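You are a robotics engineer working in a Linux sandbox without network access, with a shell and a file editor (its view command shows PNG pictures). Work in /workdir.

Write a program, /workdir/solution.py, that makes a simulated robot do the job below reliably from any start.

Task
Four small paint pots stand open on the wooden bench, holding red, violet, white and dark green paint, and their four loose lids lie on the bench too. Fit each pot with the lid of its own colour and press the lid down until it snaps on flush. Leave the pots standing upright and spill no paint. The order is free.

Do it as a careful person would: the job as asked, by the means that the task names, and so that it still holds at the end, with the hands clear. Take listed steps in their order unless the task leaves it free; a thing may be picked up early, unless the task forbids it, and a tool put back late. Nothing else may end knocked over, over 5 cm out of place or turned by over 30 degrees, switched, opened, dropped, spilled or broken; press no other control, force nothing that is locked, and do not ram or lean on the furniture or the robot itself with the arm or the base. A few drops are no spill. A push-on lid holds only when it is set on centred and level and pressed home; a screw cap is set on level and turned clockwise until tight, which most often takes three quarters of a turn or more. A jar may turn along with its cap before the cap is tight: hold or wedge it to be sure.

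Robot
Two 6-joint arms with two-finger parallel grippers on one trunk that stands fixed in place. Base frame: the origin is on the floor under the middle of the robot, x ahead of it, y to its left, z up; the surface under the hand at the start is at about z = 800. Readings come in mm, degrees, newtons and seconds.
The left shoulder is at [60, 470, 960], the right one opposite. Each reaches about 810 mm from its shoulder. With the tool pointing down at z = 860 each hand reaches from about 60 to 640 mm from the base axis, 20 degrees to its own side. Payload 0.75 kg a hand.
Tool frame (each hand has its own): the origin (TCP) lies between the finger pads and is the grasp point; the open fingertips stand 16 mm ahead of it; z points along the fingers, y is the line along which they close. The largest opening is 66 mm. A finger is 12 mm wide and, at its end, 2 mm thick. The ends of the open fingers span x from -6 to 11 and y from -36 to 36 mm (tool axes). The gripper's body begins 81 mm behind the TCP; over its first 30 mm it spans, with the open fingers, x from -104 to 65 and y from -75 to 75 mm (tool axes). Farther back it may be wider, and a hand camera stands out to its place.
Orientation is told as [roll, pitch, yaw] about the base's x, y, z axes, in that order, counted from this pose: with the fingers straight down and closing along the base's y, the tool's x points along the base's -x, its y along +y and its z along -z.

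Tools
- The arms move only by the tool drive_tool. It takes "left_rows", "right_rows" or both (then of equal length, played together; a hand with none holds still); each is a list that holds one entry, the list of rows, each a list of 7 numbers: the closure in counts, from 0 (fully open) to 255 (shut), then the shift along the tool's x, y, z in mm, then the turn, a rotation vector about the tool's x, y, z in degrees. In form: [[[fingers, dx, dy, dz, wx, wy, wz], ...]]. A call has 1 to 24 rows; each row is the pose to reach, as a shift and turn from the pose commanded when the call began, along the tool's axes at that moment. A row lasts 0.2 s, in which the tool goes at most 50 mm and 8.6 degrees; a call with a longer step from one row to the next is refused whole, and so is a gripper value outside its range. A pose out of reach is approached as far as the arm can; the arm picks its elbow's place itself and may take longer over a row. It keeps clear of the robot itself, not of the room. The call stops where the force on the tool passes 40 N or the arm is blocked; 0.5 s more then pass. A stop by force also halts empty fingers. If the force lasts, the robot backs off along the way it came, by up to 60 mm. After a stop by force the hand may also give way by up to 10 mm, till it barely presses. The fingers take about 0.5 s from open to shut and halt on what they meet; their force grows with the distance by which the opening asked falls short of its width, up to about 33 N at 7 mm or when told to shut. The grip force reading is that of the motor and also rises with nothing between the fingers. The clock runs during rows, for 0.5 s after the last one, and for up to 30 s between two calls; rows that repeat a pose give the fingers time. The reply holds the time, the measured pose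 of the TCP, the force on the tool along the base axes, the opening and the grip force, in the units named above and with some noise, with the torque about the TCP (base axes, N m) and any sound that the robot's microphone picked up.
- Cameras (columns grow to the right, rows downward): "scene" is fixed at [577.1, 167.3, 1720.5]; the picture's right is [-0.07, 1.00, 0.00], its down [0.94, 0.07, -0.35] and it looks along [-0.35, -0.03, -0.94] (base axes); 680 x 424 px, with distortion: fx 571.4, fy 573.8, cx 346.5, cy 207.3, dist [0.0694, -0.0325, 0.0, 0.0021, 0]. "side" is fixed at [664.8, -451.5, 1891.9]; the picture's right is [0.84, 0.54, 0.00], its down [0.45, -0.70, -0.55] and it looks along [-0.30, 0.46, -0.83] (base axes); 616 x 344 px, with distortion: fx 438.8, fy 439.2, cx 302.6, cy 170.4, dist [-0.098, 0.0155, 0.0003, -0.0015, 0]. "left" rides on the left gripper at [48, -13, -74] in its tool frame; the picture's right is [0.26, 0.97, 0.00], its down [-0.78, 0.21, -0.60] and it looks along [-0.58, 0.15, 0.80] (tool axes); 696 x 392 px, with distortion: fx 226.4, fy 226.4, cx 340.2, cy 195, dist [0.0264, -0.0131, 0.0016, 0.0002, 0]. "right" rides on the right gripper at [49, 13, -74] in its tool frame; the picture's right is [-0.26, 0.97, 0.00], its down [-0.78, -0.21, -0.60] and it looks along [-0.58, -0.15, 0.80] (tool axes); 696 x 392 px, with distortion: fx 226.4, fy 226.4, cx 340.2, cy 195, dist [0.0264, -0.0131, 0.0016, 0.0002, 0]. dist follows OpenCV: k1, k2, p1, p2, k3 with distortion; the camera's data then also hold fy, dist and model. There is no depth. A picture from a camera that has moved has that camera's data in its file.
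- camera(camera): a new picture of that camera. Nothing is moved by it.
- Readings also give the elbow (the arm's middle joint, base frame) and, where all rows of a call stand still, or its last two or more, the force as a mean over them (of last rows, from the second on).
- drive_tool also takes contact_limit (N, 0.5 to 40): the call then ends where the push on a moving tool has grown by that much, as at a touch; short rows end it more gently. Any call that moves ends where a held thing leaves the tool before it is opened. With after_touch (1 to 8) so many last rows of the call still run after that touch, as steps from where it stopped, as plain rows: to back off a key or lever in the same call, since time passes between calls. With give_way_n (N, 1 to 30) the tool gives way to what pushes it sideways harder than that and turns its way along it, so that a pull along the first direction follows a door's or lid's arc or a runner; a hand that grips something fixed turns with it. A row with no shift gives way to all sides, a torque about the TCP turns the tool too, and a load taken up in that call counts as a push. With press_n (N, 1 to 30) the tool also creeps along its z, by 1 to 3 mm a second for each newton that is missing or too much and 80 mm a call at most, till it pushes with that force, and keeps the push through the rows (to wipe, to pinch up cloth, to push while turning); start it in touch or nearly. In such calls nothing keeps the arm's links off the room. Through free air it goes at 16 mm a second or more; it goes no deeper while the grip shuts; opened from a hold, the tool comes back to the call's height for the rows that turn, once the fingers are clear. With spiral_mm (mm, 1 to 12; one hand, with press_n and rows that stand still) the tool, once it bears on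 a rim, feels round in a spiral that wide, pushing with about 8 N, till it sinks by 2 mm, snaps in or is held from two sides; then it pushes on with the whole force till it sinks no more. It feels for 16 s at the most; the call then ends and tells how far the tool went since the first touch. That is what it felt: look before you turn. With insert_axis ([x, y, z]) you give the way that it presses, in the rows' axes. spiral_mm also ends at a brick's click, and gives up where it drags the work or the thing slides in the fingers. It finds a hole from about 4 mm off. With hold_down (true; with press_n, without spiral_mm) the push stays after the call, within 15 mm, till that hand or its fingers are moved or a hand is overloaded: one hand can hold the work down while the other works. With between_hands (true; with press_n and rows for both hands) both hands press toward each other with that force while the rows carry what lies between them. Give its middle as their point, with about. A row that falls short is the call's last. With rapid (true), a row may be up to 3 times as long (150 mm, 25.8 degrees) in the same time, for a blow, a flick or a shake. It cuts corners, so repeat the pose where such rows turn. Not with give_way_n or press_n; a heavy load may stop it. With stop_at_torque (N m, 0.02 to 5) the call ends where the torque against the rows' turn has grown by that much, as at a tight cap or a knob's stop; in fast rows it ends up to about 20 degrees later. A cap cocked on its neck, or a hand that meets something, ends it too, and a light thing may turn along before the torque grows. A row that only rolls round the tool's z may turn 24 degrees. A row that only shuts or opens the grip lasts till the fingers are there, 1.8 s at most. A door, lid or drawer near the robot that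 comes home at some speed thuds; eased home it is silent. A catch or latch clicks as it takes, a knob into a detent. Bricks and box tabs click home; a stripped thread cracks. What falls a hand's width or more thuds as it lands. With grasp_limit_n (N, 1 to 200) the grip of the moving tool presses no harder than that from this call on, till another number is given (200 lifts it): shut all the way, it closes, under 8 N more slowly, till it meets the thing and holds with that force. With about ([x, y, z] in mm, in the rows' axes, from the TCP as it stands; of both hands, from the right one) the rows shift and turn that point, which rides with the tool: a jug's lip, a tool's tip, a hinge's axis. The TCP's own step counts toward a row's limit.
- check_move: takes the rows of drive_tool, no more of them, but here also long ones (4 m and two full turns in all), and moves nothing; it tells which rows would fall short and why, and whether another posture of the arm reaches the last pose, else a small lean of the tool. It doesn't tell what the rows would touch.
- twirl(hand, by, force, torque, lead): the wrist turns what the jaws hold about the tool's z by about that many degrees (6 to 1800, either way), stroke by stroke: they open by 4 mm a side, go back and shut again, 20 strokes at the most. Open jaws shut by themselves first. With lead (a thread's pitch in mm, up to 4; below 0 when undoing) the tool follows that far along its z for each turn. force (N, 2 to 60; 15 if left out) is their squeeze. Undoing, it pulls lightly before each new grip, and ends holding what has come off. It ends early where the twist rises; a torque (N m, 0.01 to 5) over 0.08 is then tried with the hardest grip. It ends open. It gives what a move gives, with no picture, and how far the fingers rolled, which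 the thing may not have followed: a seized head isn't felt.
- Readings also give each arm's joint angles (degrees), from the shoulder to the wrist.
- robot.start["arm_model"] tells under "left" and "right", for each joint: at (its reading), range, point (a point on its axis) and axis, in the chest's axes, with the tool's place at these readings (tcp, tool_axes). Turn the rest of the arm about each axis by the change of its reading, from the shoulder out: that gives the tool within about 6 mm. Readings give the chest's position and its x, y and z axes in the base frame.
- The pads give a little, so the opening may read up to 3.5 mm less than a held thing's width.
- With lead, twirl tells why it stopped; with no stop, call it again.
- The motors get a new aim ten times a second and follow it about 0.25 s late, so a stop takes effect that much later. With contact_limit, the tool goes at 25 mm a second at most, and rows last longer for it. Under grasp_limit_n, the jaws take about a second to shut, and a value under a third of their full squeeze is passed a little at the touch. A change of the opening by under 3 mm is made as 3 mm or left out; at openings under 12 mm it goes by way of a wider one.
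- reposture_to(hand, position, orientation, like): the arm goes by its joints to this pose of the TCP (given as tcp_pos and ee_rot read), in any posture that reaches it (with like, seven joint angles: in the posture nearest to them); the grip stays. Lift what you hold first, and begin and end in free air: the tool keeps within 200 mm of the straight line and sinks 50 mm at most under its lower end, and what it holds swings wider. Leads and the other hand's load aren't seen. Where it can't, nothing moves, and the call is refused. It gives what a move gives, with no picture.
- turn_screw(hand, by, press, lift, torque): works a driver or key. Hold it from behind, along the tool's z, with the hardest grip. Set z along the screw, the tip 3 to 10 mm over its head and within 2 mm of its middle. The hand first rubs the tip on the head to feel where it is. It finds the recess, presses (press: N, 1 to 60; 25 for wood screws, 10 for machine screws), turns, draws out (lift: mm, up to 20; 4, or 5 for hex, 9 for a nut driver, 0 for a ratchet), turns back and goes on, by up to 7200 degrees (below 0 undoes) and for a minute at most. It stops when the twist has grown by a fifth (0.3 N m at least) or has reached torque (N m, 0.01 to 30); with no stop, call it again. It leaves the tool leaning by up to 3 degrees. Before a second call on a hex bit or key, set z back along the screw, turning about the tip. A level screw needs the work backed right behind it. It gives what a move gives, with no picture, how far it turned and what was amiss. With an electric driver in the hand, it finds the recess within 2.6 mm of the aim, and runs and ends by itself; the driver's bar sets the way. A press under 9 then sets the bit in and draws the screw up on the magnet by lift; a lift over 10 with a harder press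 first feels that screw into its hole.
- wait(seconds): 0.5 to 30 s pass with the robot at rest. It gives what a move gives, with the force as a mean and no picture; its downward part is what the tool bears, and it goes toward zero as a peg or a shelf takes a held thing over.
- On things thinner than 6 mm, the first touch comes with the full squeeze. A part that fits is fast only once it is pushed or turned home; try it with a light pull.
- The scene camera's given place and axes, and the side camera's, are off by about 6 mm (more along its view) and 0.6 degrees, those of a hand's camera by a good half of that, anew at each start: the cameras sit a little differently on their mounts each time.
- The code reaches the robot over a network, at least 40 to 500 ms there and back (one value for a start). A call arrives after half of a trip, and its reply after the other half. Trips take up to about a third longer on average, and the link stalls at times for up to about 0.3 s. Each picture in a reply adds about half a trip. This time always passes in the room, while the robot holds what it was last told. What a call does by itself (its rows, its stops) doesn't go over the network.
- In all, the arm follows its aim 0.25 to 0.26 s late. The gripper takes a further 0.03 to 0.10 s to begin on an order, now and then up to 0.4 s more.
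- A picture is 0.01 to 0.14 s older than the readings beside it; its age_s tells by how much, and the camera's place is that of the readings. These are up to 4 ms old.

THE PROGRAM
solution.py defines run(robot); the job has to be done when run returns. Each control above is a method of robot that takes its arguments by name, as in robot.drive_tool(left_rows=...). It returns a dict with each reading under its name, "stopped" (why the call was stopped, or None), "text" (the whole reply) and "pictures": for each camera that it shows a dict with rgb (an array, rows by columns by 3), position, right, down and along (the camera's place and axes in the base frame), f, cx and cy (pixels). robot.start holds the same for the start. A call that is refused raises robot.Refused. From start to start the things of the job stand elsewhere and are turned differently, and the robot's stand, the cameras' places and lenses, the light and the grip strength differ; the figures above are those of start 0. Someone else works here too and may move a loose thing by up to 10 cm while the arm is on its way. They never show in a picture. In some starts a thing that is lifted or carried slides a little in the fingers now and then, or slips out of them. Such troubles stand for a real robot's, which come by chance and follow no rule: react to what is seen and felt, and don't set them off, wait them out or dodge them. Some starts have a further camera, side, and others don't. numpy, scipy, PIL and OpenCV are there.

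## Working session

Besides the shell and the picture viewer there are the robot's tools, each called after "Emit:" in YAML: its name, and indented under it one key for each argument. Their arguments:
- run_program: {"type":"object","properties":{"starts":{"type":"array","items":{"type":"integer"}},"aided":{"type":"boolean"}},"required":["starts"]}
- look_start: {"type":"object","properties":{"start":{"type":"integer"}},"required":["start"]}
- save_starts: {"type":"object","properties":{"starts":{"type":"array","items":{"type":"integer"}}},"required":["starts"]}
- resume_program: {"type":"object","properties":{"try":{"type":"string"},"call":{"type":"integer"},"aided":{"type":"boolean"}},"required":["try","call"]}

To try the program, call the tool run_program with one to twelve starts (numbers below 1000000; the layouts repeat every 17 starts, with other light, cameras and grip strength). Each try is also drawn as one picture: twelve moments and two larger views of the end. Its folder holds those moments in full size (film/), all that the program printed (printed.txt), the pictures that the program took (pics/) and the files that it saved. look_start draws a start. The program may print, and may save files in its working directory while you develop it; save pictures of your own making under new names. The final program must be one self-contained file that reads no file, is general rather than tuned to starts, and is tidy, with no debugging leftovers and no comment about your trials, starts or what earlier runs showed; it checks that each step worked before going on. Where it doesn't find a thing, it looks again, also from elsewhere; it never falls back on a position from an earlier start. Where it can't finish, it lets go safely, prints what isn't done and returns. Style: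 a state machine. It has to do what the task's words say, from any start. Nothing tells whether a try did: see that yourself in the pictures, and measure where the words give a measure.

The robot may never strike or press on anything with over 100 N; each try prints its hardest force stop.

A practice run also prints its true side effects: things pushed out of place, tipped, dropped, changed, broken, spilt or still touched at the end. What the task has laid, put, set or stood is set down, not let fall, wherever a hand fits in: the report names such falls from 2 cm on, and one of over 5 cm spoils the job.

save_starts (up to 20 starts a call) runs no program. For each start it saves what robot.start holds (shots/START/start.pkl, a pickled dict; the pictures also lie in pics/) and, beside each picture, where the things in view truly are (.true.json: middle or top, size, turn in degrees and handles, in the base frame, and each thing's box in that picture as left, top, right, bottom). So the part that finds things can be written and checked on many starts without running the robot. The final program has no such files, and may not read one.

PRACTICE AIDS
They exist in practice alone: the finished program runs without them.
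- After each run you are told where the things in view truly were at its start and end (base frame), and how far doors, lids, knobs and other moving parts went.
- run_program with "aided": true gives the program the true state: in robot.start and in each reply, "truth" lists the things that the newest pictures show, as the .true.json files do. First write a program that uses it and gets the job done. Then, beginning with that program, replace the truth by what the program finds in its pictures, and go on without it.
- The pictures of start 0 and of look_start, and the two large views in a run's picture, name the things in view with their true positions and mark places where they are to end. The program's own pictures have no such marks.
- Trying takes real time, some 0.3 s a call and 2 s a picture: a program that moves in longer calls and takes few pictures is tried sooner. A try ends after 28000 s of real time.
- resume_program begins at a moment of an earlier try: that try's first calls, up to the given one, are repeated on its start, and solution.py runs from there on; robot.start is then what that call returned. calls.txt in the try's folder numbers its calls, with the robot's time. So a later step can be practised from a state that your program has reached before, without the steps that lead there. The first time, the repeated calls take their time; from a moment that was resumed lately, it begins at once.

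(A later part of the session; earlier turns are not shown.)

Emit:
run_program:
  starts: [5,6,8,10,11,12]
  aided: true

```text
start 5: the program ran to its end; ended at 475 s after 269 calls; force stops 0; side effects: none; picture: runs/023_start5/film.png
truly, at the start (base frame, mm): red paint pot middle [369.0, 249.0, 830.0], turned -28.0 degrees; violet paint pot middle [454.0, 80.0, 830.0], turned 135.0 degrees; white paint pot middle [461.0, -91.0, 830.0], turned 76.0 degrees; dark green paint pot middle [442.0, -185.0, 830.0], turned 171.0 degrees; violet pot lid middle [370.0, 170.0, 804.0], turned -90.0 degrees; fine brush middle [390.0, 89.0, 803.0], turned -45.0 degrees; red pot lid middle [370.0, 50.0, 804.0], turned -90.0 degrees; dark green pot lid middle [370.0, -70.0, 804.0], turned -90.0 degrees; white pot lid middle [370.0, -190.0, 804.0], turned -90.0 degrees; gessoed panel middle [615.0, 165.0, 809.0], turned -91.0 degrees; gilded panel middle [615.0, 25.0, 809.0], turned -89.0 degrees; gilding drawer middle [469.0, 57.0, 670.0], slid to 0.0 (shut 0.0, open 340.0); bare lime panel middle [615.0, 305.0, 809.0], turned -88.0 degrees; agate burnisher middle [518.0, -310.0, 806.0], turned 90.0 degrees; finished olive panel middle [615.0, -115.0, 809.0], turned -92.0 degrees; varnish brush middle [547.0, -323.0, 806.0], turned 90.0 degrees
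truly, at the end (base frame, mm): red paint pot middle [369.0, 249.0, 830.0], turned -28.0 degrees; violet paint pot middle [453.0, 80.0, 830.0], turned 135.0 degrees; white paint pot middle [461.0, -91.0, 830.0], turned 76.0 degrees; dark green paint pot middle [442.0, -186.0, 830.0], turned 171.0 degrees; red pot lid middle [369.0, 249.0, 860.0], turned -118.0 degrees; dark green pot lid middle [442.0, -186.0, 860.0], turned -99.0 degrees; agate burnisher middle [518.0, -310.0, 806.0], turned 90.0 degrees; varnish brush middle [547.0, -323.0, 806.0], turned 90.0 degrees; sanding block middle [570.0, -490.0, 815.0], turned 0.0 degrees; bole brush middle [575.0, -320.0, 805.0], turned 90.0 degrees; sponge middle [570.0, -570.0, 816.0]; drying rack middle [630.0, 520.0, 850.0], turned -90.0 degrees; white pot lid middle [461.0, -91.0, 860.0], turned -104.0 degrees; fine brush middle [390.0, 89.0, 803.0], turned -45.0 degrees; violet pot lid middle [453.0, 80.0, 860.0], turned 135.0 degrees; water mister trigger middle [575.0, -704.0, 980.0], turned to -0.0 degrees (shut 0.0, open 20.0)
truly, parts that move: gilding drawer slides from 0 (shut) to 340 (open) mm: 0 at the start, 0 to 0 on the way, 0 at the end; brush drawer slides from 0 (shut) to 340 (open) mm: 0 at the start, 0 to 0 on the way, 0 at the end; water mister trigger turns from 0 (shut) to 20 (open) degrees: -0 at the start, -0 to -0 on the way, -0 at the end; light box power button slides from 0 (shut) to 2 (open) mm: -0 at the start, -0 to -0 on the way, -0 at the end; card drawer slides from 0 (shut) to 340 (open) mm: 0 at the start, 0 to 0 on the way, 0 at the end
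) 
    measure [455.32  79.99 860.1 ] gap [-0.68 -0.01  0.5  -0.   -0.   -0.39]
[226] find_lid violet left (0, 1.8, '') 
[233] grasp violet left (0, 1.8, '') c1.4 q[ 44.  28.  99.  -0.  54. 133.]
    look 237  w65.5 [] 
    measure [371.12 170.01 806.93] gap [ 0.12  0.01 -0.07  0.    0.02 -0.22]
    bear 0 F[ 1.  -0.7  6.1] moved [ 0.51 -0.94  4.31] dq [ 0.05 -0.53 -0.08 -0.03  0.24 -0.18]
    look 242 lid-goal [-0.74 -0.24 -0.   -0.21 -0.15 -0.05] grip [ 0.5  1.2  0.5 -0.3  0.3  0.2] w52.5 [0.84, 0.84] 
[243] bring violet left (0, 1.8, '') 
    look 247 lid-goal [ 14.55 -16.29  28.66  -0.06  -0.13  -0.18] grip [ 0.7  1.3  0.1 -0.2  0.1  0. ] w52.5 [0.7, 0.7] 
    measure [455.72  79.69 860.07] gap [ 0.4  -0.3  -0.04 -0.    0.   -0.03]
[247] set_on violet left (0, 1.8, '') c0.4 q[45. 47. 53. -1. 81. -1.]
    look 253 lid-goal [ 1.09 -1.35 13.41 -1.06 -0.78  0.02] grip [ 0.7  1.3  0.1 -0.3 -0.   0. ] w52.5 [0.7, 0.7] T [ 1. -1.] z 874.0 tilt 1 dyaw 0.0 pot [454.0, 80.0, 830.0] 0
    line_up 3 calls [-0.03 -0.24  0.   -0.35 -0.06  0.02] gap 9.8
    bear 0 F[-11.2  10.4  -3.4] moved [ 0.31 -0.19  2.95] dq [ 0.   -0.32  0.03 -0.03  0.    0.01]
    look 256 lid-goal [-0.19 -0.02  1.03  0.01  0.4   0.09] grip [ 0.7  1.3  0.1 -0.3  0.3  0.1] w52.5 [0.71, 0.71] T [0. 0.] z 861.0 tilt 0 dyaw 0.0 pot [453.0, 80.0, 830.0] 0
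[256] press violet left (0, 1.8, '') 
    bear 8 F[-9.8 10.2  4.3] moved [-0.1  0.  -0.4] dq [ 0.01 -0.    0.08  0.   -0.08  0.01]
    look 259 lid-goal [-0.24  0.1   0.67  0.02  0.36  0.1 ] grip [ 0.7  1.3  0.1 -0.3  0.2  0.1] w52.5 [0.71, 0.71] T [0. 0.] z 861.0 tilt 0 dyaw 0.0 pot [453.0, 80.0, 830.0] 0
    bear 14 F[-15.8  13.9   5.5] moved [-0.1   0.2  -0.41] dq [-0.01  0.16 -0.21 -0.    0.26 -0.01]
    look 262 lid-goal [-0.25  0.47  0.58  0.08  0.71  0.12] grip [ 0.6  1.3  0.2 -0.5  0.3  0.1] w52.5 [0.7, 0.7] T [0. 1.] z 861.0 tilt 0 dyaw 0.0 pot [453.0, 80.0, 830.0] 0
       heard: snap
    bear 20 F[-12.6  13.1   7.1] moved [ 0.1 -0.2 -1.5] dq [-0.03  0.23 -0.14  0.1   0.01 -0.04]
[264] release violet left (0, 1.8, '') 
[266] check violet left (0, 1.8, '') 
    look 268  w65.7 [] T [0. 0.] z 860.0 tilt 0 dyaw 0.0 pot [453.0, 80.0, 830.0] 0
    recognise [0.8, 0.35, 0.31, 0.25] [-0.58  0.14 -0.31  0.21  0.75  0.28]
The violet lid sits flush on its pot.
[268] choose violet left (0, 1.8, '') 
[268] finish violet left (0, 1.8, '') 
calls 269 real 619 {('pick', 'white'): 1, ('pick', 'dark green'): 1, ('pick', 'red'): 1, ('pick', 'violet'): 1}

start 6: the program ran to its end; ended at 589 s after 335 calls; force stops 0; side effects: none; picture: runs/023_start6/film.png
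truly, at the start (base frame, mm): red paint pot middle [466.0, 250.0, 830.0], turned -172.0 degrees; violet paint pot middle [467.0, 94.0, 830.0], turned -2.0 degrees; white paint pot middle [482.0, -12.0, 830.0], turned 148.0 degrees; dark green paint pot middle [453.0, -145.0, 830.0], turned -123.0 degrees; dark green pot lid middle [370.0, -70.0, 804.0], turned -90.0 degrees; white pot lid middle [370.0, -190.0, 804.0], turned -90.0 degrees; red pot lid middle [370.0, 50.0, 804.0], turned -90.0 degrees; agate burnisher middle [518.0, -310.0, 806.0], turned 90.0 degrees; finished olive panel middle [615.0, -115.0, 809.0], turned -92.0 degrees; varnish brush middle [547.0, -323.0, 806.0], turned 90.0 degrees; violet pot lid middle [370.0, 170.0, 804.0], turned -90.0 degrees; fine brush middle [517.0, 130.0, 817.0], turned 170.0 degrees; bole brush middle [575.0, -320.0, 805.0], turned 90.0 degrees; gilded panel middle [615.0, 25.0, 809.0], turned -89.0 degrees; flat gesso brush middle [625.0, -320.0, 808.0], turned 90.0 degrees; drying rack middle [630.0, 520.0, 850.0], turned -90.0 degrees
truly, at the end (base frame, mm): red paint pot middle [464.0, 250.0, 830.0], turned -172.0 degrees; violet paint pot middle [467.0, 94.0, 830.0], turned -2.0 degrees; white paint pot middle [481.0, -13.0, 830.0], turned 149.0 degrees; dark green paint pot middle [452.0, -147.0, 830.0], turned -124.0 degrees; red pot lid middle [464.0, 250.0, 860.0], turned -82.0 degrees; agate burnisher middle [518.0, -310.0, 806.0], turned 90.0 degrees; dark green pot lid middle [452.0, -147.0, 860.0], turned -123.0 degrees; varnish brush middle [547.0, -323.0, 806.0], turned 90.0 degrees; sanding block middle [570.0, -490.0, 815.0], turned 0.0 degrees; bole brush middle [575.0, -320.0, 805.0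], turned 90.0 degrees; sponge middle [570.0, -570.0, 816.0]; drying rack middle [630.0, 520.0, 850.0], turned -90.0 degrees; violet pot lid middle [467.0, 94.0, 860.0], turned -2.0 degrees; water mister trigger middle [575.0, -704.0, 980.0], turned to -0.0 degrees (shut 0.0, open 20.0)
truly, parts that move: light box power button slides from 0 (shut) to 2 (open) mm: -0 at the start, -0 to -0 on the way, -0 at the end; water mister trigger turns from 0 (shut) to 20 (open) degrees: -0 at the start, -0 to -0 on the way, -0 at the end
 [-0.31  0.17  0.09 -0.   -0.   -6.65]
[286] find_lid red left (8, 1.2, '') 
[292] grasp red left (8, 1.2, '') c0.8 q[56. 40. 77. -8. 59. 60.]
    look 296  w65.8 [] 
    recognise [0.26, 0.61, 0.23, 0.19] [ 0.61 -0.65 -1.11 -0.19 -0.57 -1.86]
    measure [373.54  49.77 806.72] gap [ 0.54 -0.23 -0.28  0.02  0.1  -1.84]
    bear 0 F[ 0.7 -2.4  2.5] moved [-1.31 -1.61  5.55] dq [ 0.18 -0.6  -0.03  0.15  0.34 -0.1 ]
    bear 0 F[ 5.5 -9.  10.2] moved [-0.31 -2.4   9.24] dq [ 0.2  -1.06  0.09 -0.07  0.14  0.14]
    look 302 lid-goal [ 0.82 -2.3  -0.78  0.13 -0.49 -1.89] grip [ 0.4 -0.  -1.   0.1 -0.4  0.1] w52.9 [0.8, 0.8] 
[303] bring red left (8, 1.2, '') 
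    look 306 lid-goal [17.15  4.12 29.71  0.92 -5.93 -0.52] grip [ 1.   0.3 -1.9  0.1 -6.6 -0.3] w52.9 [0.48, 0.49] 
    measure [465.7  250.32 859.74] gap [0.01 0.15 0.05 0.   0.   0.21]
[306] set_on red left (8, 1.2, '') c0.0 q[30. 23. 94. -5. 56. 42.]
    look 316 lid-goal [ 0.49 -1.05 10.38 -1.76  3.59  0.48] grip [ 0.   0.1 -1.4 -0.1 -1.4  0.2] w52.9 [0.59, 0.61] T [ 0. -2.] z 871.0 tilt 3 dyaw 0.0 pot [466.0, 250.0, 830.0] 0
    line_up 7 calls [-0.69 -0.4   0.   -1.35  4.33  0.5 ] gap 6.8
    bear 0 F[-7.8  3.6  0. ] moved [ 1.03 -0.06  4.99] dq [ 0.02 -0.63  0.02 -0.2  -0.02  0.03]
    look 319 lid-goal [-0.78 -0.28  3.   -0.87  0.35  0.14] grip [-0.2  0.1 -1.1 -0.4 -5.4 -0.1] w52.9 [0.64, 0.66] T [-1. -1.] z 864.0 tilt 0 dyaw 0.0 pot [466.0, 250.0, 830.0] 0
[319] press red left (8, 1.2, '') 
    bear 8 F[-10.8   5.4   3.7] moved [-0.21  0.11 -2.81] dq [-0.02  0.32  0.05  0.05 -0.15 -0.03]
    look 322 lid-goal [-1.25 -0.15  0.39 -0.52  0.38  0.13] grip [-0.2  0.  -1.  -0.2 -5.7 -0.1] w52.9 [0.66, 0.66] T [0. 1.] z 861.0 tilt 0 dyaw 0.0 pot [465.0, 249.0, 830.0] 0
       heard: snap
    bear 14 F[ 1.  -0.8  7.2] moved [-0.22  0.11 -3.91] dq [ 0.05  0.48  0.01 -0.13 -0.15  0.02]
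[324] release red left (8, 1.2, '') 
[326] check red left (8, 1.2, '') 
    look 328  w65.8 [] T [0. 0.] z 860.0 tilt 0 dyaw 0.0 pot [464.0, 250.0, 830.0] 0
    recognise [0.26, 0.7, 0.17, 0.33] [-0.88 -0.54 -1.87  0.19  0.16  0.08]
    recognise [0.28, 0.73, 0.3, 0.24] [-1.17 -1.14 -1.96  0.25 -0.66  0.06]
    recognise [0.28, 0.69, 0.28, 0.17] [-1.02 -0.42 -1.64  0.08  0.07 -0.03]
The red lid sits flush on its pot.
[334] choose red left (8, 1.2, '') 
[334] finish red left (8, 1.2, '') 
calls 335 real 729 {('pick', 'dark green'): 1, ('pick', 'white'): 1, ('pick', 'violet'): 1, ('pick', 'red'): 2, 'setback': 1, 'search': 1}

start 8: the program ran to its end; ended at 1805 s after 856 calls; force stops 0; side effects: none; picture: runs/023_start8/film.png
truly, at the start (base frame, mm): red paint pot middle [418.0, 313.0, 830.0], turned 10.0 degrees; violet paint pot middle [445.0, 109.0, 830.0], turned -170.0 degrees; white paint pot middle [445.0, -135.0, 830.0], turned 80.0 degrees; dark green paint pot middle [436.0, -213.0, 830.0], turned -117.0 degrees; white pot lid middle [370.0, -140.0, 804.0], turned -90.0 degrees; dark green pot lid middle [370.0, -20.0, 804.0], turned -90.0 degrees; violet pot lid middle [370.0, 220.0, 804.0], turned -90.0 degrees; red pot lid middle [370.0, 100.0, 804.0], turned -90.0 degrees; fine brush middle [410.0, 61.0, 803.0], turned 4.0 degrees; agate burnisher middle [518.0, -260.0, 806.0], turned 90.0 degrees; varnish brush middle [547.0, -273.0, 806.0], turned 90.0 degrees; finished olive panel middle [615.0, -65.0, 809.0], turned -92.0 degrees; gessoed panel middle [615.0, 215.0, 809.0], turned -91.0 degrees; bole brush middle [575.0, -270.0, 805.0], turned 90.0 degrees; gilded panel middle [615.0, 75.0, 809.0], turned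 -89.0 degrees
truly, at the end (base frame, mm): red paint pot middle [418.0, 312.0, 830.0], turned 10.0 degrees; violet paint pot middle [444.0, 109.0, 830.0], turned -170.0 degrees; white paint pot middle [445.0, -135.0, 830.0], turned 80.0 degrees; dark green paint pot middle [434.0, -214.0, 830.0], turned -117.0 degrees; red pot lid middle [418.0, 312.0, 860.0], turned -80.0 degrees; dark green pot lid middle [434.0, -214.0, 860.0], turned 64.0 degrees; agate burnisher middle [518.0, -260.0, 806.0], turned 90.0 degrees; sanding block middle [570.0, -440.0, 815.0], turned 0.0 degrees; water mister trigger middle [575.0, -654.0, 980.0], turned to -0.0 degrees (shut 0.0, open 20.0); sponge middle [570.0, -520.0, 816.0]; varnish brush middle [547.0, -273.0, 806.0], turned 90.0 degrees; violet pot lid middle [444.0, 109.0, 860.0], turned -80.0 degrees; bole brush middle [575.0, -270.0, 805.0], turned 90.0 degrees; bare lime panel middle [615.0, 355.0, 809.0], turned -88.0 degrees; drying rack middle [630.0, 570.0, 850.0], turned -90.0 degrees; teaspoon middle [565.0, -585.0, 807.0], turned 0.0 degrees
truly, parts that move: gilding drawer slides from 0 (shut) to 340 (open) mm: 0 at the start, 0 to 0 on the way, 0 at the end; light box power button slides from 0 (shut) to 2 (open) mm: -0 at the start, -0 to -0 on the way, -0 at the end; water mister trigger turns from 0 (shut) to 20 (open) degrees: -0 at the start, -0 to -0 on the way, -0 at the end; card drawer slides from 0 (shut) to 340 (open) mm: 0 at the start, 0 to 0 on the way, 0 at the end
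e right (8, 1.5, '') 
[776] find_pot white right (16, 1.5, '') 
    measure [ 441.02 -137.05  860.22] gap [ 0.02 -0.05  0.62  0.   -0.   -3.19]
[785] find_lid white right (16, 1.5, '') 
[791] grasp white right (16, 1.5, '') c0.0 q[61. 37. 83. -5. 43. 21.]
    look 795  w65.9 [] 
    recognise [0.25, 0.19, 0.15, 0.21] None
    measure [334.58  -0.52 807.45] gap [ 0.58  0.48  0.45  0.   -0.    0.68]
    bear 0 F[2.  4.6 2.4] moved [-0.17  2.21  6.82] dq [ 0.11 -0.7  -0.04  0.08  0.06 -0.19]
    bear 0 F[-3.2 -4.5  5.5] moved [ 0.52  2.2  10.11] dq [ 0.01 -1.15  0.15  0.2  -0.03 -0.17]
    look 801 lid-goal [ 1.17  2.93  2.48  0.05 -0.21  0.88] grip [-0.  0.  0.  0.  0.  0.] w52.6 [] 
[802] turn_over white right (16, 1.5, '') 
    look 807  w65.9 [] 
    recognise [0.18, 0.23, 0.18, 0.33] None
    reach left 1 calls [ 0.61  0.37  1.    0.04 -0.09  0.1 ] [ 28.   2. 123.  95.  60. -32.]
turn_over: the top of the white lid is not seen
[810] recover white right (16, 1.5, '') 
[810] put_down white right (16, 1.5, '') 
    bear 0 F[3.4 8.2 3.3] moved [1.21 2.22 5.83] dq [-0.1  -0.55 -0.09  0.38 -0.19 -0.42]
[816] choose white right (16, 1.5, '') 
[816] find_pot white right (0, 1.5, '') 
    measure [ 440.92 -136.94  860.08] gap [-0.08  0.06  0.48  0.   -0.    4.99]
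[825] find_lid white right (0, 1.5, '') 
[831] grasp white right (0, 1.5, '') c0.0 q[60. 48. 62.  1. 69. 15.]
    look 835  w65.9 [] 
    recognise [0.2, 0.19, 0.13, 0.22] None
    measure [333.98   1.22 807.49] gap [-0.02  0.22  0.49  0.   -0.   -2.19]
    bear 0 F[-12.5 -21.3   1.1] moved [0.36 1.63 6.17] dq [ 0.06 -0.6  -0.09 -0.03  0.12 -0.31]
    bear 0 F[-11.6 -19.2   3.1] moved [0.36 2.11 8.98] dq [ 0.07 -0.93 -0.02  0.03  0.15 -0.32]
    look 841 lid-goal [ 1.27  2.82  1.02  0.01  0.08 -2.23] grip [0. 0. 0. 0. 0. 0.] w52.6 [] 
[842] turn_over white right (0, 1.5, '') 
    look 847  w65.9 [] 
    recognise [0.19, 0.33, 0.21, 0.2] None
    reach left 1 calls [ 0.46 -0.71 -0.68  0.08 -0.32 -0.08] [ 27.  16. 130. 115.  78.  32.]
turn_over: the top of the white lid is not seen
[850] recover white right (0, 1.5, '') 
[850] put_down white right (0, 1.5, '') 
    bear 0 F[ 5.7 11.1  5.3] moved [1.53 2.93 8.  ] dq [ 0.   -0.55 -0.55  0.04  0.27 -0.16]
[855] choose white right (0, 1.5, '') 
[855] finish white right (0, 1.5, '') 
Not done: the white pot is not closed.
calls 856 real 2371 {('pick', 'dark green'): 3, 'setback': 11, 'search': 5, ('pick', 'violet'): 1, ('pick', 'red'): 2, ('pick', 'white'): 9}

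start 10: the program ran to its end; ended at 439 s after 266 calls; force stops 0; side effects: none; picture: runs/023_start10/film.png
truly, at the start (base frame, mm): red paint pot middle [463.0, 345.0, 830.0], turned 118.0 degrees; violet paint pot middle [528.0, 196.0, 830.0], turned 63.0 degrees; white paint pot middle [502.0, 24.0, 830.0], turned -28.0 degrees; dark green paint pot middle [533.0, -106.0, 830.0], turned 122.0 degrees; violet pot lid middle [420.0, 220.0, 804.0], turned -90.0 degrees; fine brush middle [514.0, 251.0, 803.0], turned -122.0 degrees; dark green pot lid middle [420.0, -20.0, 804.0], turned -90.0 degrees; white pot lid middle [420.0, -140.0, 804.0], turned -90.0 degrees; red pot lid middle [420.0, 100.0, 804.0], turned -90.0 degrees; bare lime panel middle [665.0, 355.0, 809.0], turned -88.0 degrees; gessoed panel middle [665.0, 215.0, 809.0], turned -91.0 degrees; drying rack middle [680.0, 570.0, 850.0], turned -90.0 degrees; brush drawer middle [519.0, 462.0, 670.0], slid to 0.0 (shut 0.0, open 340.0); gilded panel middle [665.0, 75.0, 809.0], turned -89.0 degrees; gilding drawer middle [519.0, 107.0, 670.0], slid to 0.0 (shut 0.0, open 340.0); agate burnisher middle [568.0, -260.0, 806.0], turned 90.0 degrees
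truly, at the end (base frame, mm): red paint pot middle [463.0, 345.0, 830.0], turned 118.0 degrees; violet paint pot middle [528.0, 196.0, 830.0], turned 63.0 degrees; white paint pot middle [501.0, 22.0, 830.0], turned -29.0 degrees; dark green paint pot middle [531.0, -107.0, 830.0], turned 122.0 degrees; red pot lid middle [463.0, 345.0, 860.0], turned 28.0 degrees; fine brush middle [514.0, 251.0, 803.0], turned -122.0 degrees; violet pot lid middle [528.0, 196.0, 860.0], turned -117.0 degrees; agate burnisher middle [568.0, -260.0, 806.0], turned 90.0 degrees; sanding block middle [620.0, -440.0, 815.0], turned 0.0 degrees; water mister trigger middle [625.0, -654.0, 980.0], turned to -0.0 degrees (shut 0.0, open 20.0)
truly, parts that move: brush drawer slides from 0 (shut) to 340 (open) mm: 0 at the start, 0 to 0 on the way, 0 at the end; gilding drawer slides from 0 (shut) to 340 (open) mm: 0 at the start, 0 to 0 on the way, 0 at the end; light box power button slides from 0 (shut) to 2 (open) mm: -0 at the start, -0 to -0 on the way, -0 at the end; card drawer slides from 0 (shut) to 340 (open) mm: 0 at the start, 0 to 0 on the way, 0 at the end; water mister trigger turns from 0 (shut) to 20 (open) degrees: -0 at the start, -0 to -0 on the way, -0 at the end
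0.] z 860.0 tilt 0 dyaw 0.0 pot [531.0, -107.0, 830.0] 0
    recognise [0.64, 0.3, 0.28, 0.34] [-1.7  -1.    0.03  0.06  0.01 -0.08]
The dark green lid sits flush on its pot.
[220] choose dark green right (16, 1.9, '') 
[220] find_pot white right (30, 3.8, '') 
    measure [498.02  28.77 860.16] gap [ 0.02 -0.23  0.56  0.   -0.    1.97]
[229] find_lid white right (30, 3.8, '') 
[235] grasp white right (30, 3.8, '') c1.5 q[ 53.  29. 103. -44.  37.  83.]
    look 239  w65.8 [] 
    measure [ 417.23 -135.66  806.7 ] gap [-0.77  0.34 -0.3  -0.06  0.01  0.32]
    bear 0 F[-6.1 -6.8  2.6] moved [-0.28  0.76  5.35] dq [ 0.09 -0.73  0.12  0.18  0.2   0.13]
    look 244 lid-goal [-1.05  1.47 -0.    0.1   0.21  0.86] grip [-0.4 -0.1 -0.4  0.1  0.   0.4] w52.5 [0.76, 0.76] 
[245] bring white right (30, 3.8, '') 
    look 248 lid-goal [ 2.63  5.13 27.62 -0.23  0.33 -0.12] grip [-0.2 -0.2 -0.5  0.4  0.   0.3] w52.5 [0.58, 0.58] 
    measure [497.84  28.74 860.07] gap [-0.18 -0.03 -0.09  0.    0.   -0.99]
[248] set_on white right (30, 3.8, '') c0.6 q[ 46.  50.  51.   8.  51. -21.]
    look 253 lid-goal [ 0.79  0.63  8.65  0.6  -0.64  0.04] grip [ 0.1 -0.2 -0.7  0.2 -0.2  0.2] w52.5 [0.61, 0.61] T [1. 1.] z 869.0 tilt 1 dyaw 0.0 pot [502.0, 24.0, 830.0] 0
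    line_up 2 calls [ 0.32  0.13  0.    0.28 -0.34  0.04] gap 5.1
    bear 0 F[7.5 7.3 1.8] moved [ 0.41 -0.23  2.95] dq [ 0.01 -0.32  0.1  -0.2  -0.02  0.11]
    look 256 lid-goal [ 0.13 -0.22  1.26 -0.04 -0.08 -0.05] grip [ 0.1 -0.3 -0.7  0.3 -0.   0.2] w52.5 [0.59, 0.59] T [0. 0.] z 861.0 tilt 0 dyaw 1.0 pot [502.0, 24.0, 830.0] 0
[256] press white right (30, 3.8, '') 
    bear 8 F[-10.9 -12.5   6.1] moved [-0.09 -0.3  -0.3 ] dq [-0.01 -0.06  0.16  0.02 -0.09  0.14]
    look 259 lid-goal [-0.33 -0.47  0.72  0.    0.21 -0.14] grip [ 0.2 -0.3 -0.8  0.5 -0.1  0.3] w52.5 [0.59, 0.59] T [ 0. -1.] z 861.0 tilt 0 dyaw 1.0 pot [502.0, 24.0, 830.0] 0
       heard: snap
    bear 14 F[-9.  -8.7  7.7] moved [-0.5  -1.37 -1.4 ] dq [-0.11  0.06  0.02  0.19  0.4  -0.15]
[261] release white right (30, 3.8, '') 
[263] check white right (30, 3.8, '') 
    look 265  w65.5 [] T [0. 0.] z 860.0 tilt 0 dyaw 1.0 pot [501.0, 22.0, 830.0] 0
    recognise [0.72, 0.16, 0.29, 0.22] [-1.25 -1.51  0.21 -0.15 -0.03 -0.16]
The white lid sits flush on its pot.
[265] choose white right (30, 3.8, '') 
[265] finish white right (30, 3.8, '') 
calls 266 real 577 {('pick', 'red'): 1, ('pick', 'violet'): 1, ('pick', 'dark green'): 1, ('pick', 'white'): 1}

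start 11: the program ran to its end; ended at 530 s after 287 calls; force stops 0; side effects: none; picture: runs/023_start11/film.png
truly, at the start (base frame, mm): red paint pot middle [467.0, 351.0, 830.0], turned 93.0 degrees; violet paint pot middle [464.0, 119.0, 830.0], turned -12.0 degrees; white paint pot middle [461.0, -26.0, 830.0], turned 89.0 degrees; dark green paint pot middle [370.0, -181.0, 830.0], turned -152.0 degrees; violet pot lid middle [370.0, 270.0, 804.0], turned -90.0 degrees; red pot lid middle [370.0, 150.0, 804.0], turned -90.0 degrees; white pot lid middle [370.0, -90.0, 804.0], turned -90.0 degrees; fine brush middle [519.0, 147.0, 817.0], turned 158.0 degrees; dark green pot lid middle [370.0, 30.0, 804.0], turned -90.0 degrees; gessoed panel middle [615.0, 265.0, 809.0], turned -91.0 degrees; bare lime panel middle [615.0, 405.0, 809.0], turned -88.0 degrees; gilded panel middle [615.0, 125.0, 809.0], turned -89.0 degrees; agate burnisher middle [518.0, -210.0, 806.0], turned 90.0 degrees; gilding drawer middle [469.0, 157.0, 670.0], slid to 0.0 (shut 0.0, open 340.0); varnish brush middle [547.0, -223.0, 806.0], turned 90.0 degrees; bole brush middle [575.0, -220.0, 805.0], turned 90.0 degrees
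truly, at the end (base frame, mm): red paint pot middle [465.0, 352.0, 830.0], turned 93.0 degrees; violet paint pot middle [464.0, 122.0, 830.0], turned -11.0 degrees; white paint pot middle [460.0, -28.0, 830.0], turned 89.0 degrees; dark green paint pot middle [369.0, -181.0, 830.0], turned -152.0 degrees; red pot lid middle [465.0, 352.0, 860.0], turned -87.0 degrees; dark green pot lid middle [369.0, -181.0, 860.0], turned -63.0 degrees; water mister trigger middle [575.0, -604.0, 980.0], turned to -0.0 degrees (shut 0.0, open 20.0); sanding block middle [570.0, -390.0, 815.0], turned 0.0 degrees; sponge middle [570.0, -470.0, 816.0]; violet pot lid middle [464.0, 122.0, 860.0], turned -102.0 degrees; agate burnisher middle [518.0, -210.0, 806.0], turned 90.0 degrees; water mister middle [575.0, -635.0, 912.0], turned -90.0 degrees; varnish brush middle [547.0, -223.0, 806.0], turned 90.0 degrees; teaspoon middle [565.0, -535.0, 807.0], turned 0.0 degrees; bare lime panel middle [615.0, 405.0, 809.0], turned -88.0 degrees; stirring stick middle [515.0, -660.0, 802.0], turned -90.0 degrees
truly, parts that move: gilding drawer slides from 0 (shut) to 340 (open) mm: 0 at the start, 0 to 0 on the way, 0 at the end; light box power button slides from 0 (shut) to 2 (open) mm: -0 at the start, -0 to -0 on the way, -0 at the end; water mister trigger turns from 0 (shut) to 20 (open) degrees: -0 at the start, -0 to -0 on the way, -0 at the end; card drawer slides from 0 (shut) to 340 (open) mm: 0 at the start, 0 to 0 on the way, 0 at the end
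) 
    measure [462.68 -18.26 860.17] gap [-0.32 -0.26  0.57  0.   -0.    0.03]
[242] find_lid white right (24, 5.6, '') 
[248] grasp white right (24, 5.6, '') c4.2 q[ 59.  32.  95. -33.  46.  77.]
    look 252  w65.5 [] 
    measure [372.35 -83.54 806.65] gap [-0.65 -0.54 -0.35 -0.08 -0.17  0.65]
    bear 0 F[-0.9 -2.6  1.8] moved [0.48 1.53 5.08] dq [ 0.04 -0.55 -0.1   0.1   0.14 -0.04]
    look 257 lid-goal [ 1.34  0.49 -1.95  0.38 -1.08  0.79] grip [ 1.1 -0.8 -2.   0.5 -0.9  0.2] w52.5 [0.74, 0.75] 
[258] bring white right (24, 5.6, '') 
    look 261 lid-goal [-1.29  6.86 26.62 -0.85 -0.18 -0.15] grip [-0.1 -0.4 -1.1  0.1 -0.4 -0. ] w52.5 [0.49, 0.49] 
    measure [462.17 -18.27 860.14] gap [-0.51 -0.01 -0.03 -0.   -0.    2.36]
[261] set_on white right (24, 5.6, '') c0.2 q[ 43.  45.  59.  16.  63. -57.]
    look 271 lid-goal [ 0.5   0.28 10.86  0.23 -0.65  0.03] grip [-0.3 -0.4 -1.   0.1 -0.2 -0.1] w52.5 [0.5, 0.5] T [1. 0.] z 871.0 tilt 1 dyaw 0.0 pot [461.0, -26.0, 830.0] 0
    line_up 7 calls [-0.28 -0.44  0.   -0.23 -0.14  0.03] gap 7.3
    bear 0 F[ 1.3 -0.1 -0.2] moved [0.53 0.26 3.26] dq [ 0.02 -0.25 -0.14 -0.16  0.11  0.06]
    look 274 lid-goal [-0.07 -1.19  1.18 -0.32  0.06  0.1 ] grip [-0.5 -0.4 -0.8  0.1 -0.4 -0.1] w52.5 [0.51, 0.51] T [0. 0.] z 861.0 tilt 0 dyaw 1.0 pot [461.0, -27.0, 830.0] 0
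[274] press white right (24, 5.6, '') 
    bear 8 F[8.4 8.1 9.3] moved [-0.17 -0.21 -0.19] dq [-0.04 -0.06  0.17  0.16 -0.09 -0.33]
    look 277 lid-goal [-0.43 -1.59  1.19 -0.27 -0.07  0.29] grip [-0.7 -0.4 -0.7  0.1 -0.4 -0.1] w52.5 [0.5, 0.5] T [0. 0.] z 861.0 tilt 0 dyaw 1.0 pot [461.0, -27.0, 830.0] 0
    bear 14 F[ 3.   2.4 10. ] moved [-0.09 -0.4  -0.11] dq [-0.03 -0.06  0.13  0.04 -0.03 -0.16]
    look 280 lid-goal [-0.52 -1.72  1.3  -0.38 -0.06  0.09] grip [-0.9 -0.3 -0.6  0.1 -0.3 -0.2] w52.5 [0.5, 0.5] T [0. 0.] z 861.0 tilt 0 dyaw 1.0 pot [461.0, -27.0, 830.0] 0
       heard: snap
    bear 20 F[-0.5  0.6 11.5] moved [-0.47 -0.91 -1.33] dq [-0.02 -0.1   0.42 -0.02 -0.22 -0.18]
[282] release white right (24, 5.6, '') 
[284] check white right (24, 5.6, '') 
    look 286  w65.5 [] T [0. 0.] z 860.0 tilt 0 dyaw 1.0 pot [460.0, -28.0, 830.0] 0
    recognise [0.57, 0.13, 0.16, 0.22] [-1.13 -2.44  0.59 -0.34 -0.09  0.32]
The white lid sits flush on its pot.
[286] choose white right (24, 5.6, '') 
[286] finish white right (24, 5.6, '') 
calls 287 real 689 {('pick', 'violet'): 1, ('pick', 'red'): 1, ('pick', 'dark green'): 2, ('pick', 'white'): 1}

start 12: the program ran to its end; ended at 1594 s after 733 calls; force stops 0; side effects: none; picture: runs/023_start12/film.png
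truly, at the start (base frame, mm): red paint pot middle [466.0, 175.0, 830.0], turned -156.0 degrees; violet paint pot middle [471.0, 70.0, 830.0], turned -69.0 degrees; white paint pot middle [460.0, -10.0, 830.0], turned 19.0 degrees; dark green paint pot middle [396.0, -256.0, 830.0], turned -98.0 degrees; red pot lid middle [370.0, 100.0, 804.0], turned -90.0 degrees; violet pot lid middle [370.0, 220.0, 804.0], turned -90.0 degrees; white pot lid middle [370.0, -140.0, 804.0], turned -90.0 degrees; dark green pot lid middle [370.0, -20.0, 804.0], turned -90.0 degrees; fine brush middle [514.0, 39.0, 803.0], turned 99.0 degrees; agate burnisher middle [518.0, -260.0, 806.0], turned 90.0 degrees; varnish brush middle [547.0, -273.0, 806.0], turned 90.0 degrees; bole brush middle [575.0, -270.0, 805.0], turned 90.0 degrees; gilded panel middle [615.0, 75.0, 809.0], turned -89.0 degrees; gessoed panel middle [615.0, 215.0, 809.0], turned -91.0 degrees; finished olive panel middle [615.0, -65.0, 809.0], turned -92.0 degrees; flat gesso brush middle [625.0, -270.0, 808.0], turned 90.0 degrees
truly, at the end (base frame, mm): red paint pot middle [466.0, 175.0, 830.0], turned -156.0 degrees; violet paint pot middle [471.0, 70.0, 830.0], turned -69.0 degrees; white paint pot middle [461.0, -9.0, 830.0], turned 19.0 degrees; dark green paint pot middle [394.0, -256.0, 830.0], turned -98.0 degrees; dark green pot lid middle [394.0, -256.0, 860.0], turned -98.0 degrees; sanding block middle [570.0, -440.0, 815.0], turned 0.0 degrees; agate burnisher middle [518.0, -260.0, 806.0], turned 90.0 degrees; water mister trigger middle [575.0, -654.0, 980.0], turned to -0.0 degrees (shut 0.0, open 20.0); sponge middle [570.0, -520.0, 816.0]; varnish brush middle [547.0, -273.0,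 806.0], turned 90.0 degrees; red pot lid middle [370.0, 100.0, 804.0], turned -90.0 degrees; bole brush middle [575.0, -270.0, 805.0], turned 90.0 degrees; bare lime panel middle [615.0, 355.0, 809.0], turned -88.0 degrees; teaspoon middle [565.0, -585.0, 807.0], turned 0.0 degrees
truly, parts that move: water mister trigger turns from 0 (shut) to 20 (open) degrees: -0 at the start, -0 to -0 on the way, -0 at the end; light box power button slides from 0 (shut) to 2 (open) mm: -0 at the start, -0 to -0 on the way, -0 at the end; card drawer slides from 0 (shut) to 340 (open) mm: 0 at the start, 0 to 0 on the way, 0 at the end
  look 587 lid-goal [ 1.49 -0.95  0.77  0.04 -0.11  0.13] grip [-2.8  0.1 -1.7 -0.4 -3.5  1.3] w52.7 [0.79, 0.79] T [ 0. -1.] z 861.0 tilt 0 dyaw 1.0 pot [461.0, -10.0, 830.0] 0
    bear 14 F[-8.1  7.7  8.7] moved [-0.2   0.2  -0.51] dq [ 0.01  0.03  0.02 -0.04  0.05  0.2 ]
    look 590 lid-goal [ 0.64 -0.54  1.03  0.15 -0.02  0.14] grip [-2.8  0.1 -1.6 -0.4 -3.5  1.2] w52.7 [0.8, 0.8] T [0. 0.] z 861.0 tilt 0 dyaw 1.0 pot [461.0, -10.0, 830.0] 0
       heard: snap
    bear 20 F[ 2.9 -2.3 12.8] moved [-0.69  1.58 -1.93] dq [-0.04  0.06  0.11 -0.12  0.33  0.19]
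[592] release white left (30, 1.9, '') 
[594] check white left (30, 1.9, '') 
    look 596  w65.7 [] T [0. 0.] z 860.0 tilt 0 dyaw 1.0 pot [461.0, -9.0, 830.0] 0
    recognise [0.14, 0.09, 0.09, 0.32] [ 0.32  0.32 -0.56 -0.44 -0.95  4.92]
The white lid sits flush on its pot.
[596] choose white left (30, 1.9, '') 
[596] search white left (30, 1.9, '') 
     seen lid10/vio[467, 67]0.76 lid10/whi[458, -12]0.68 pot3/red[463, 172]0.67 lid3/red[369, 97]0.66 lid10/dar[389, -264]0.89 lid10/whi[461, -18]0.74 lid10/vio[473, 63]0.53
     pots {'vio': [467, 67], 'whi': [461, -18], 'dar': [389, -264]} lids {'red': [369, 97, 807]}
[627] choose white right (30, 1.9, '') 
[627] search white right (30, 1.9, '') 
     seen lid10/vio[468, 67]0.83 lid10/whi[458, -12]0.82 pot3/red[466, 171]0.76 lid3/red[368, 98]0.66 lid10/dar[389, -264]0.89 lid10/whi[461, -17]0.79 lid10/vio[473, 62]0.65
     pots {'vio': [468, 67], 'whi': [458, -12], 'dar': [389, -264]} lids {'red': [368, 98, 807]}
[658] choose white left (30, 1.9, '') 
[658] search white left (30, 1.9, '') 
     seen lid10/vio[467, 67]0.80 lid10/whi[458, -13]0.74 pot3/red[466, 171]0.65 lid3/red[367, 98]0.66 lid10/dar[389, -264]0.80 lid10/whi[461, -18]0.74 lid10/vio[473, 60]0.63 lid3/red[373, 94]0.60
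     pots {'vio': [467, 67], 'whi': [461, -18], 'dar': [389, -264]} lids {'red': [367, 98, 807]}
[701] choose white right (30, 1.9, '') 
[701] search white right (30, 1.9, '') 
     seen lid10/vio[467, 67]0.76 lid10/whi[458, -12]0.68 pot3/red[466, 172]0.69 lid3/red[368, 98]0.65 lid10/dar[390, -264]0.89 lid10/whi[461, -18]0.74 lid10/vio[473, 62]0.53
     pots {'vio': [467, 67], 'whi': [461, -18], 'dar': [390, -264]} lids {'red': [368, 98, 807]}
[732] choose white left (30, 1.9, '') 
[732] finish white left (30, 1.9, '') 
Not done: the red pot is not closed.
calls 733 real 1727 {('pick', 'dark green'): 2, 'setback': 7, 'search': 9, ('pick', 'white'): 4, ('pick', 'violet'): 1}
```

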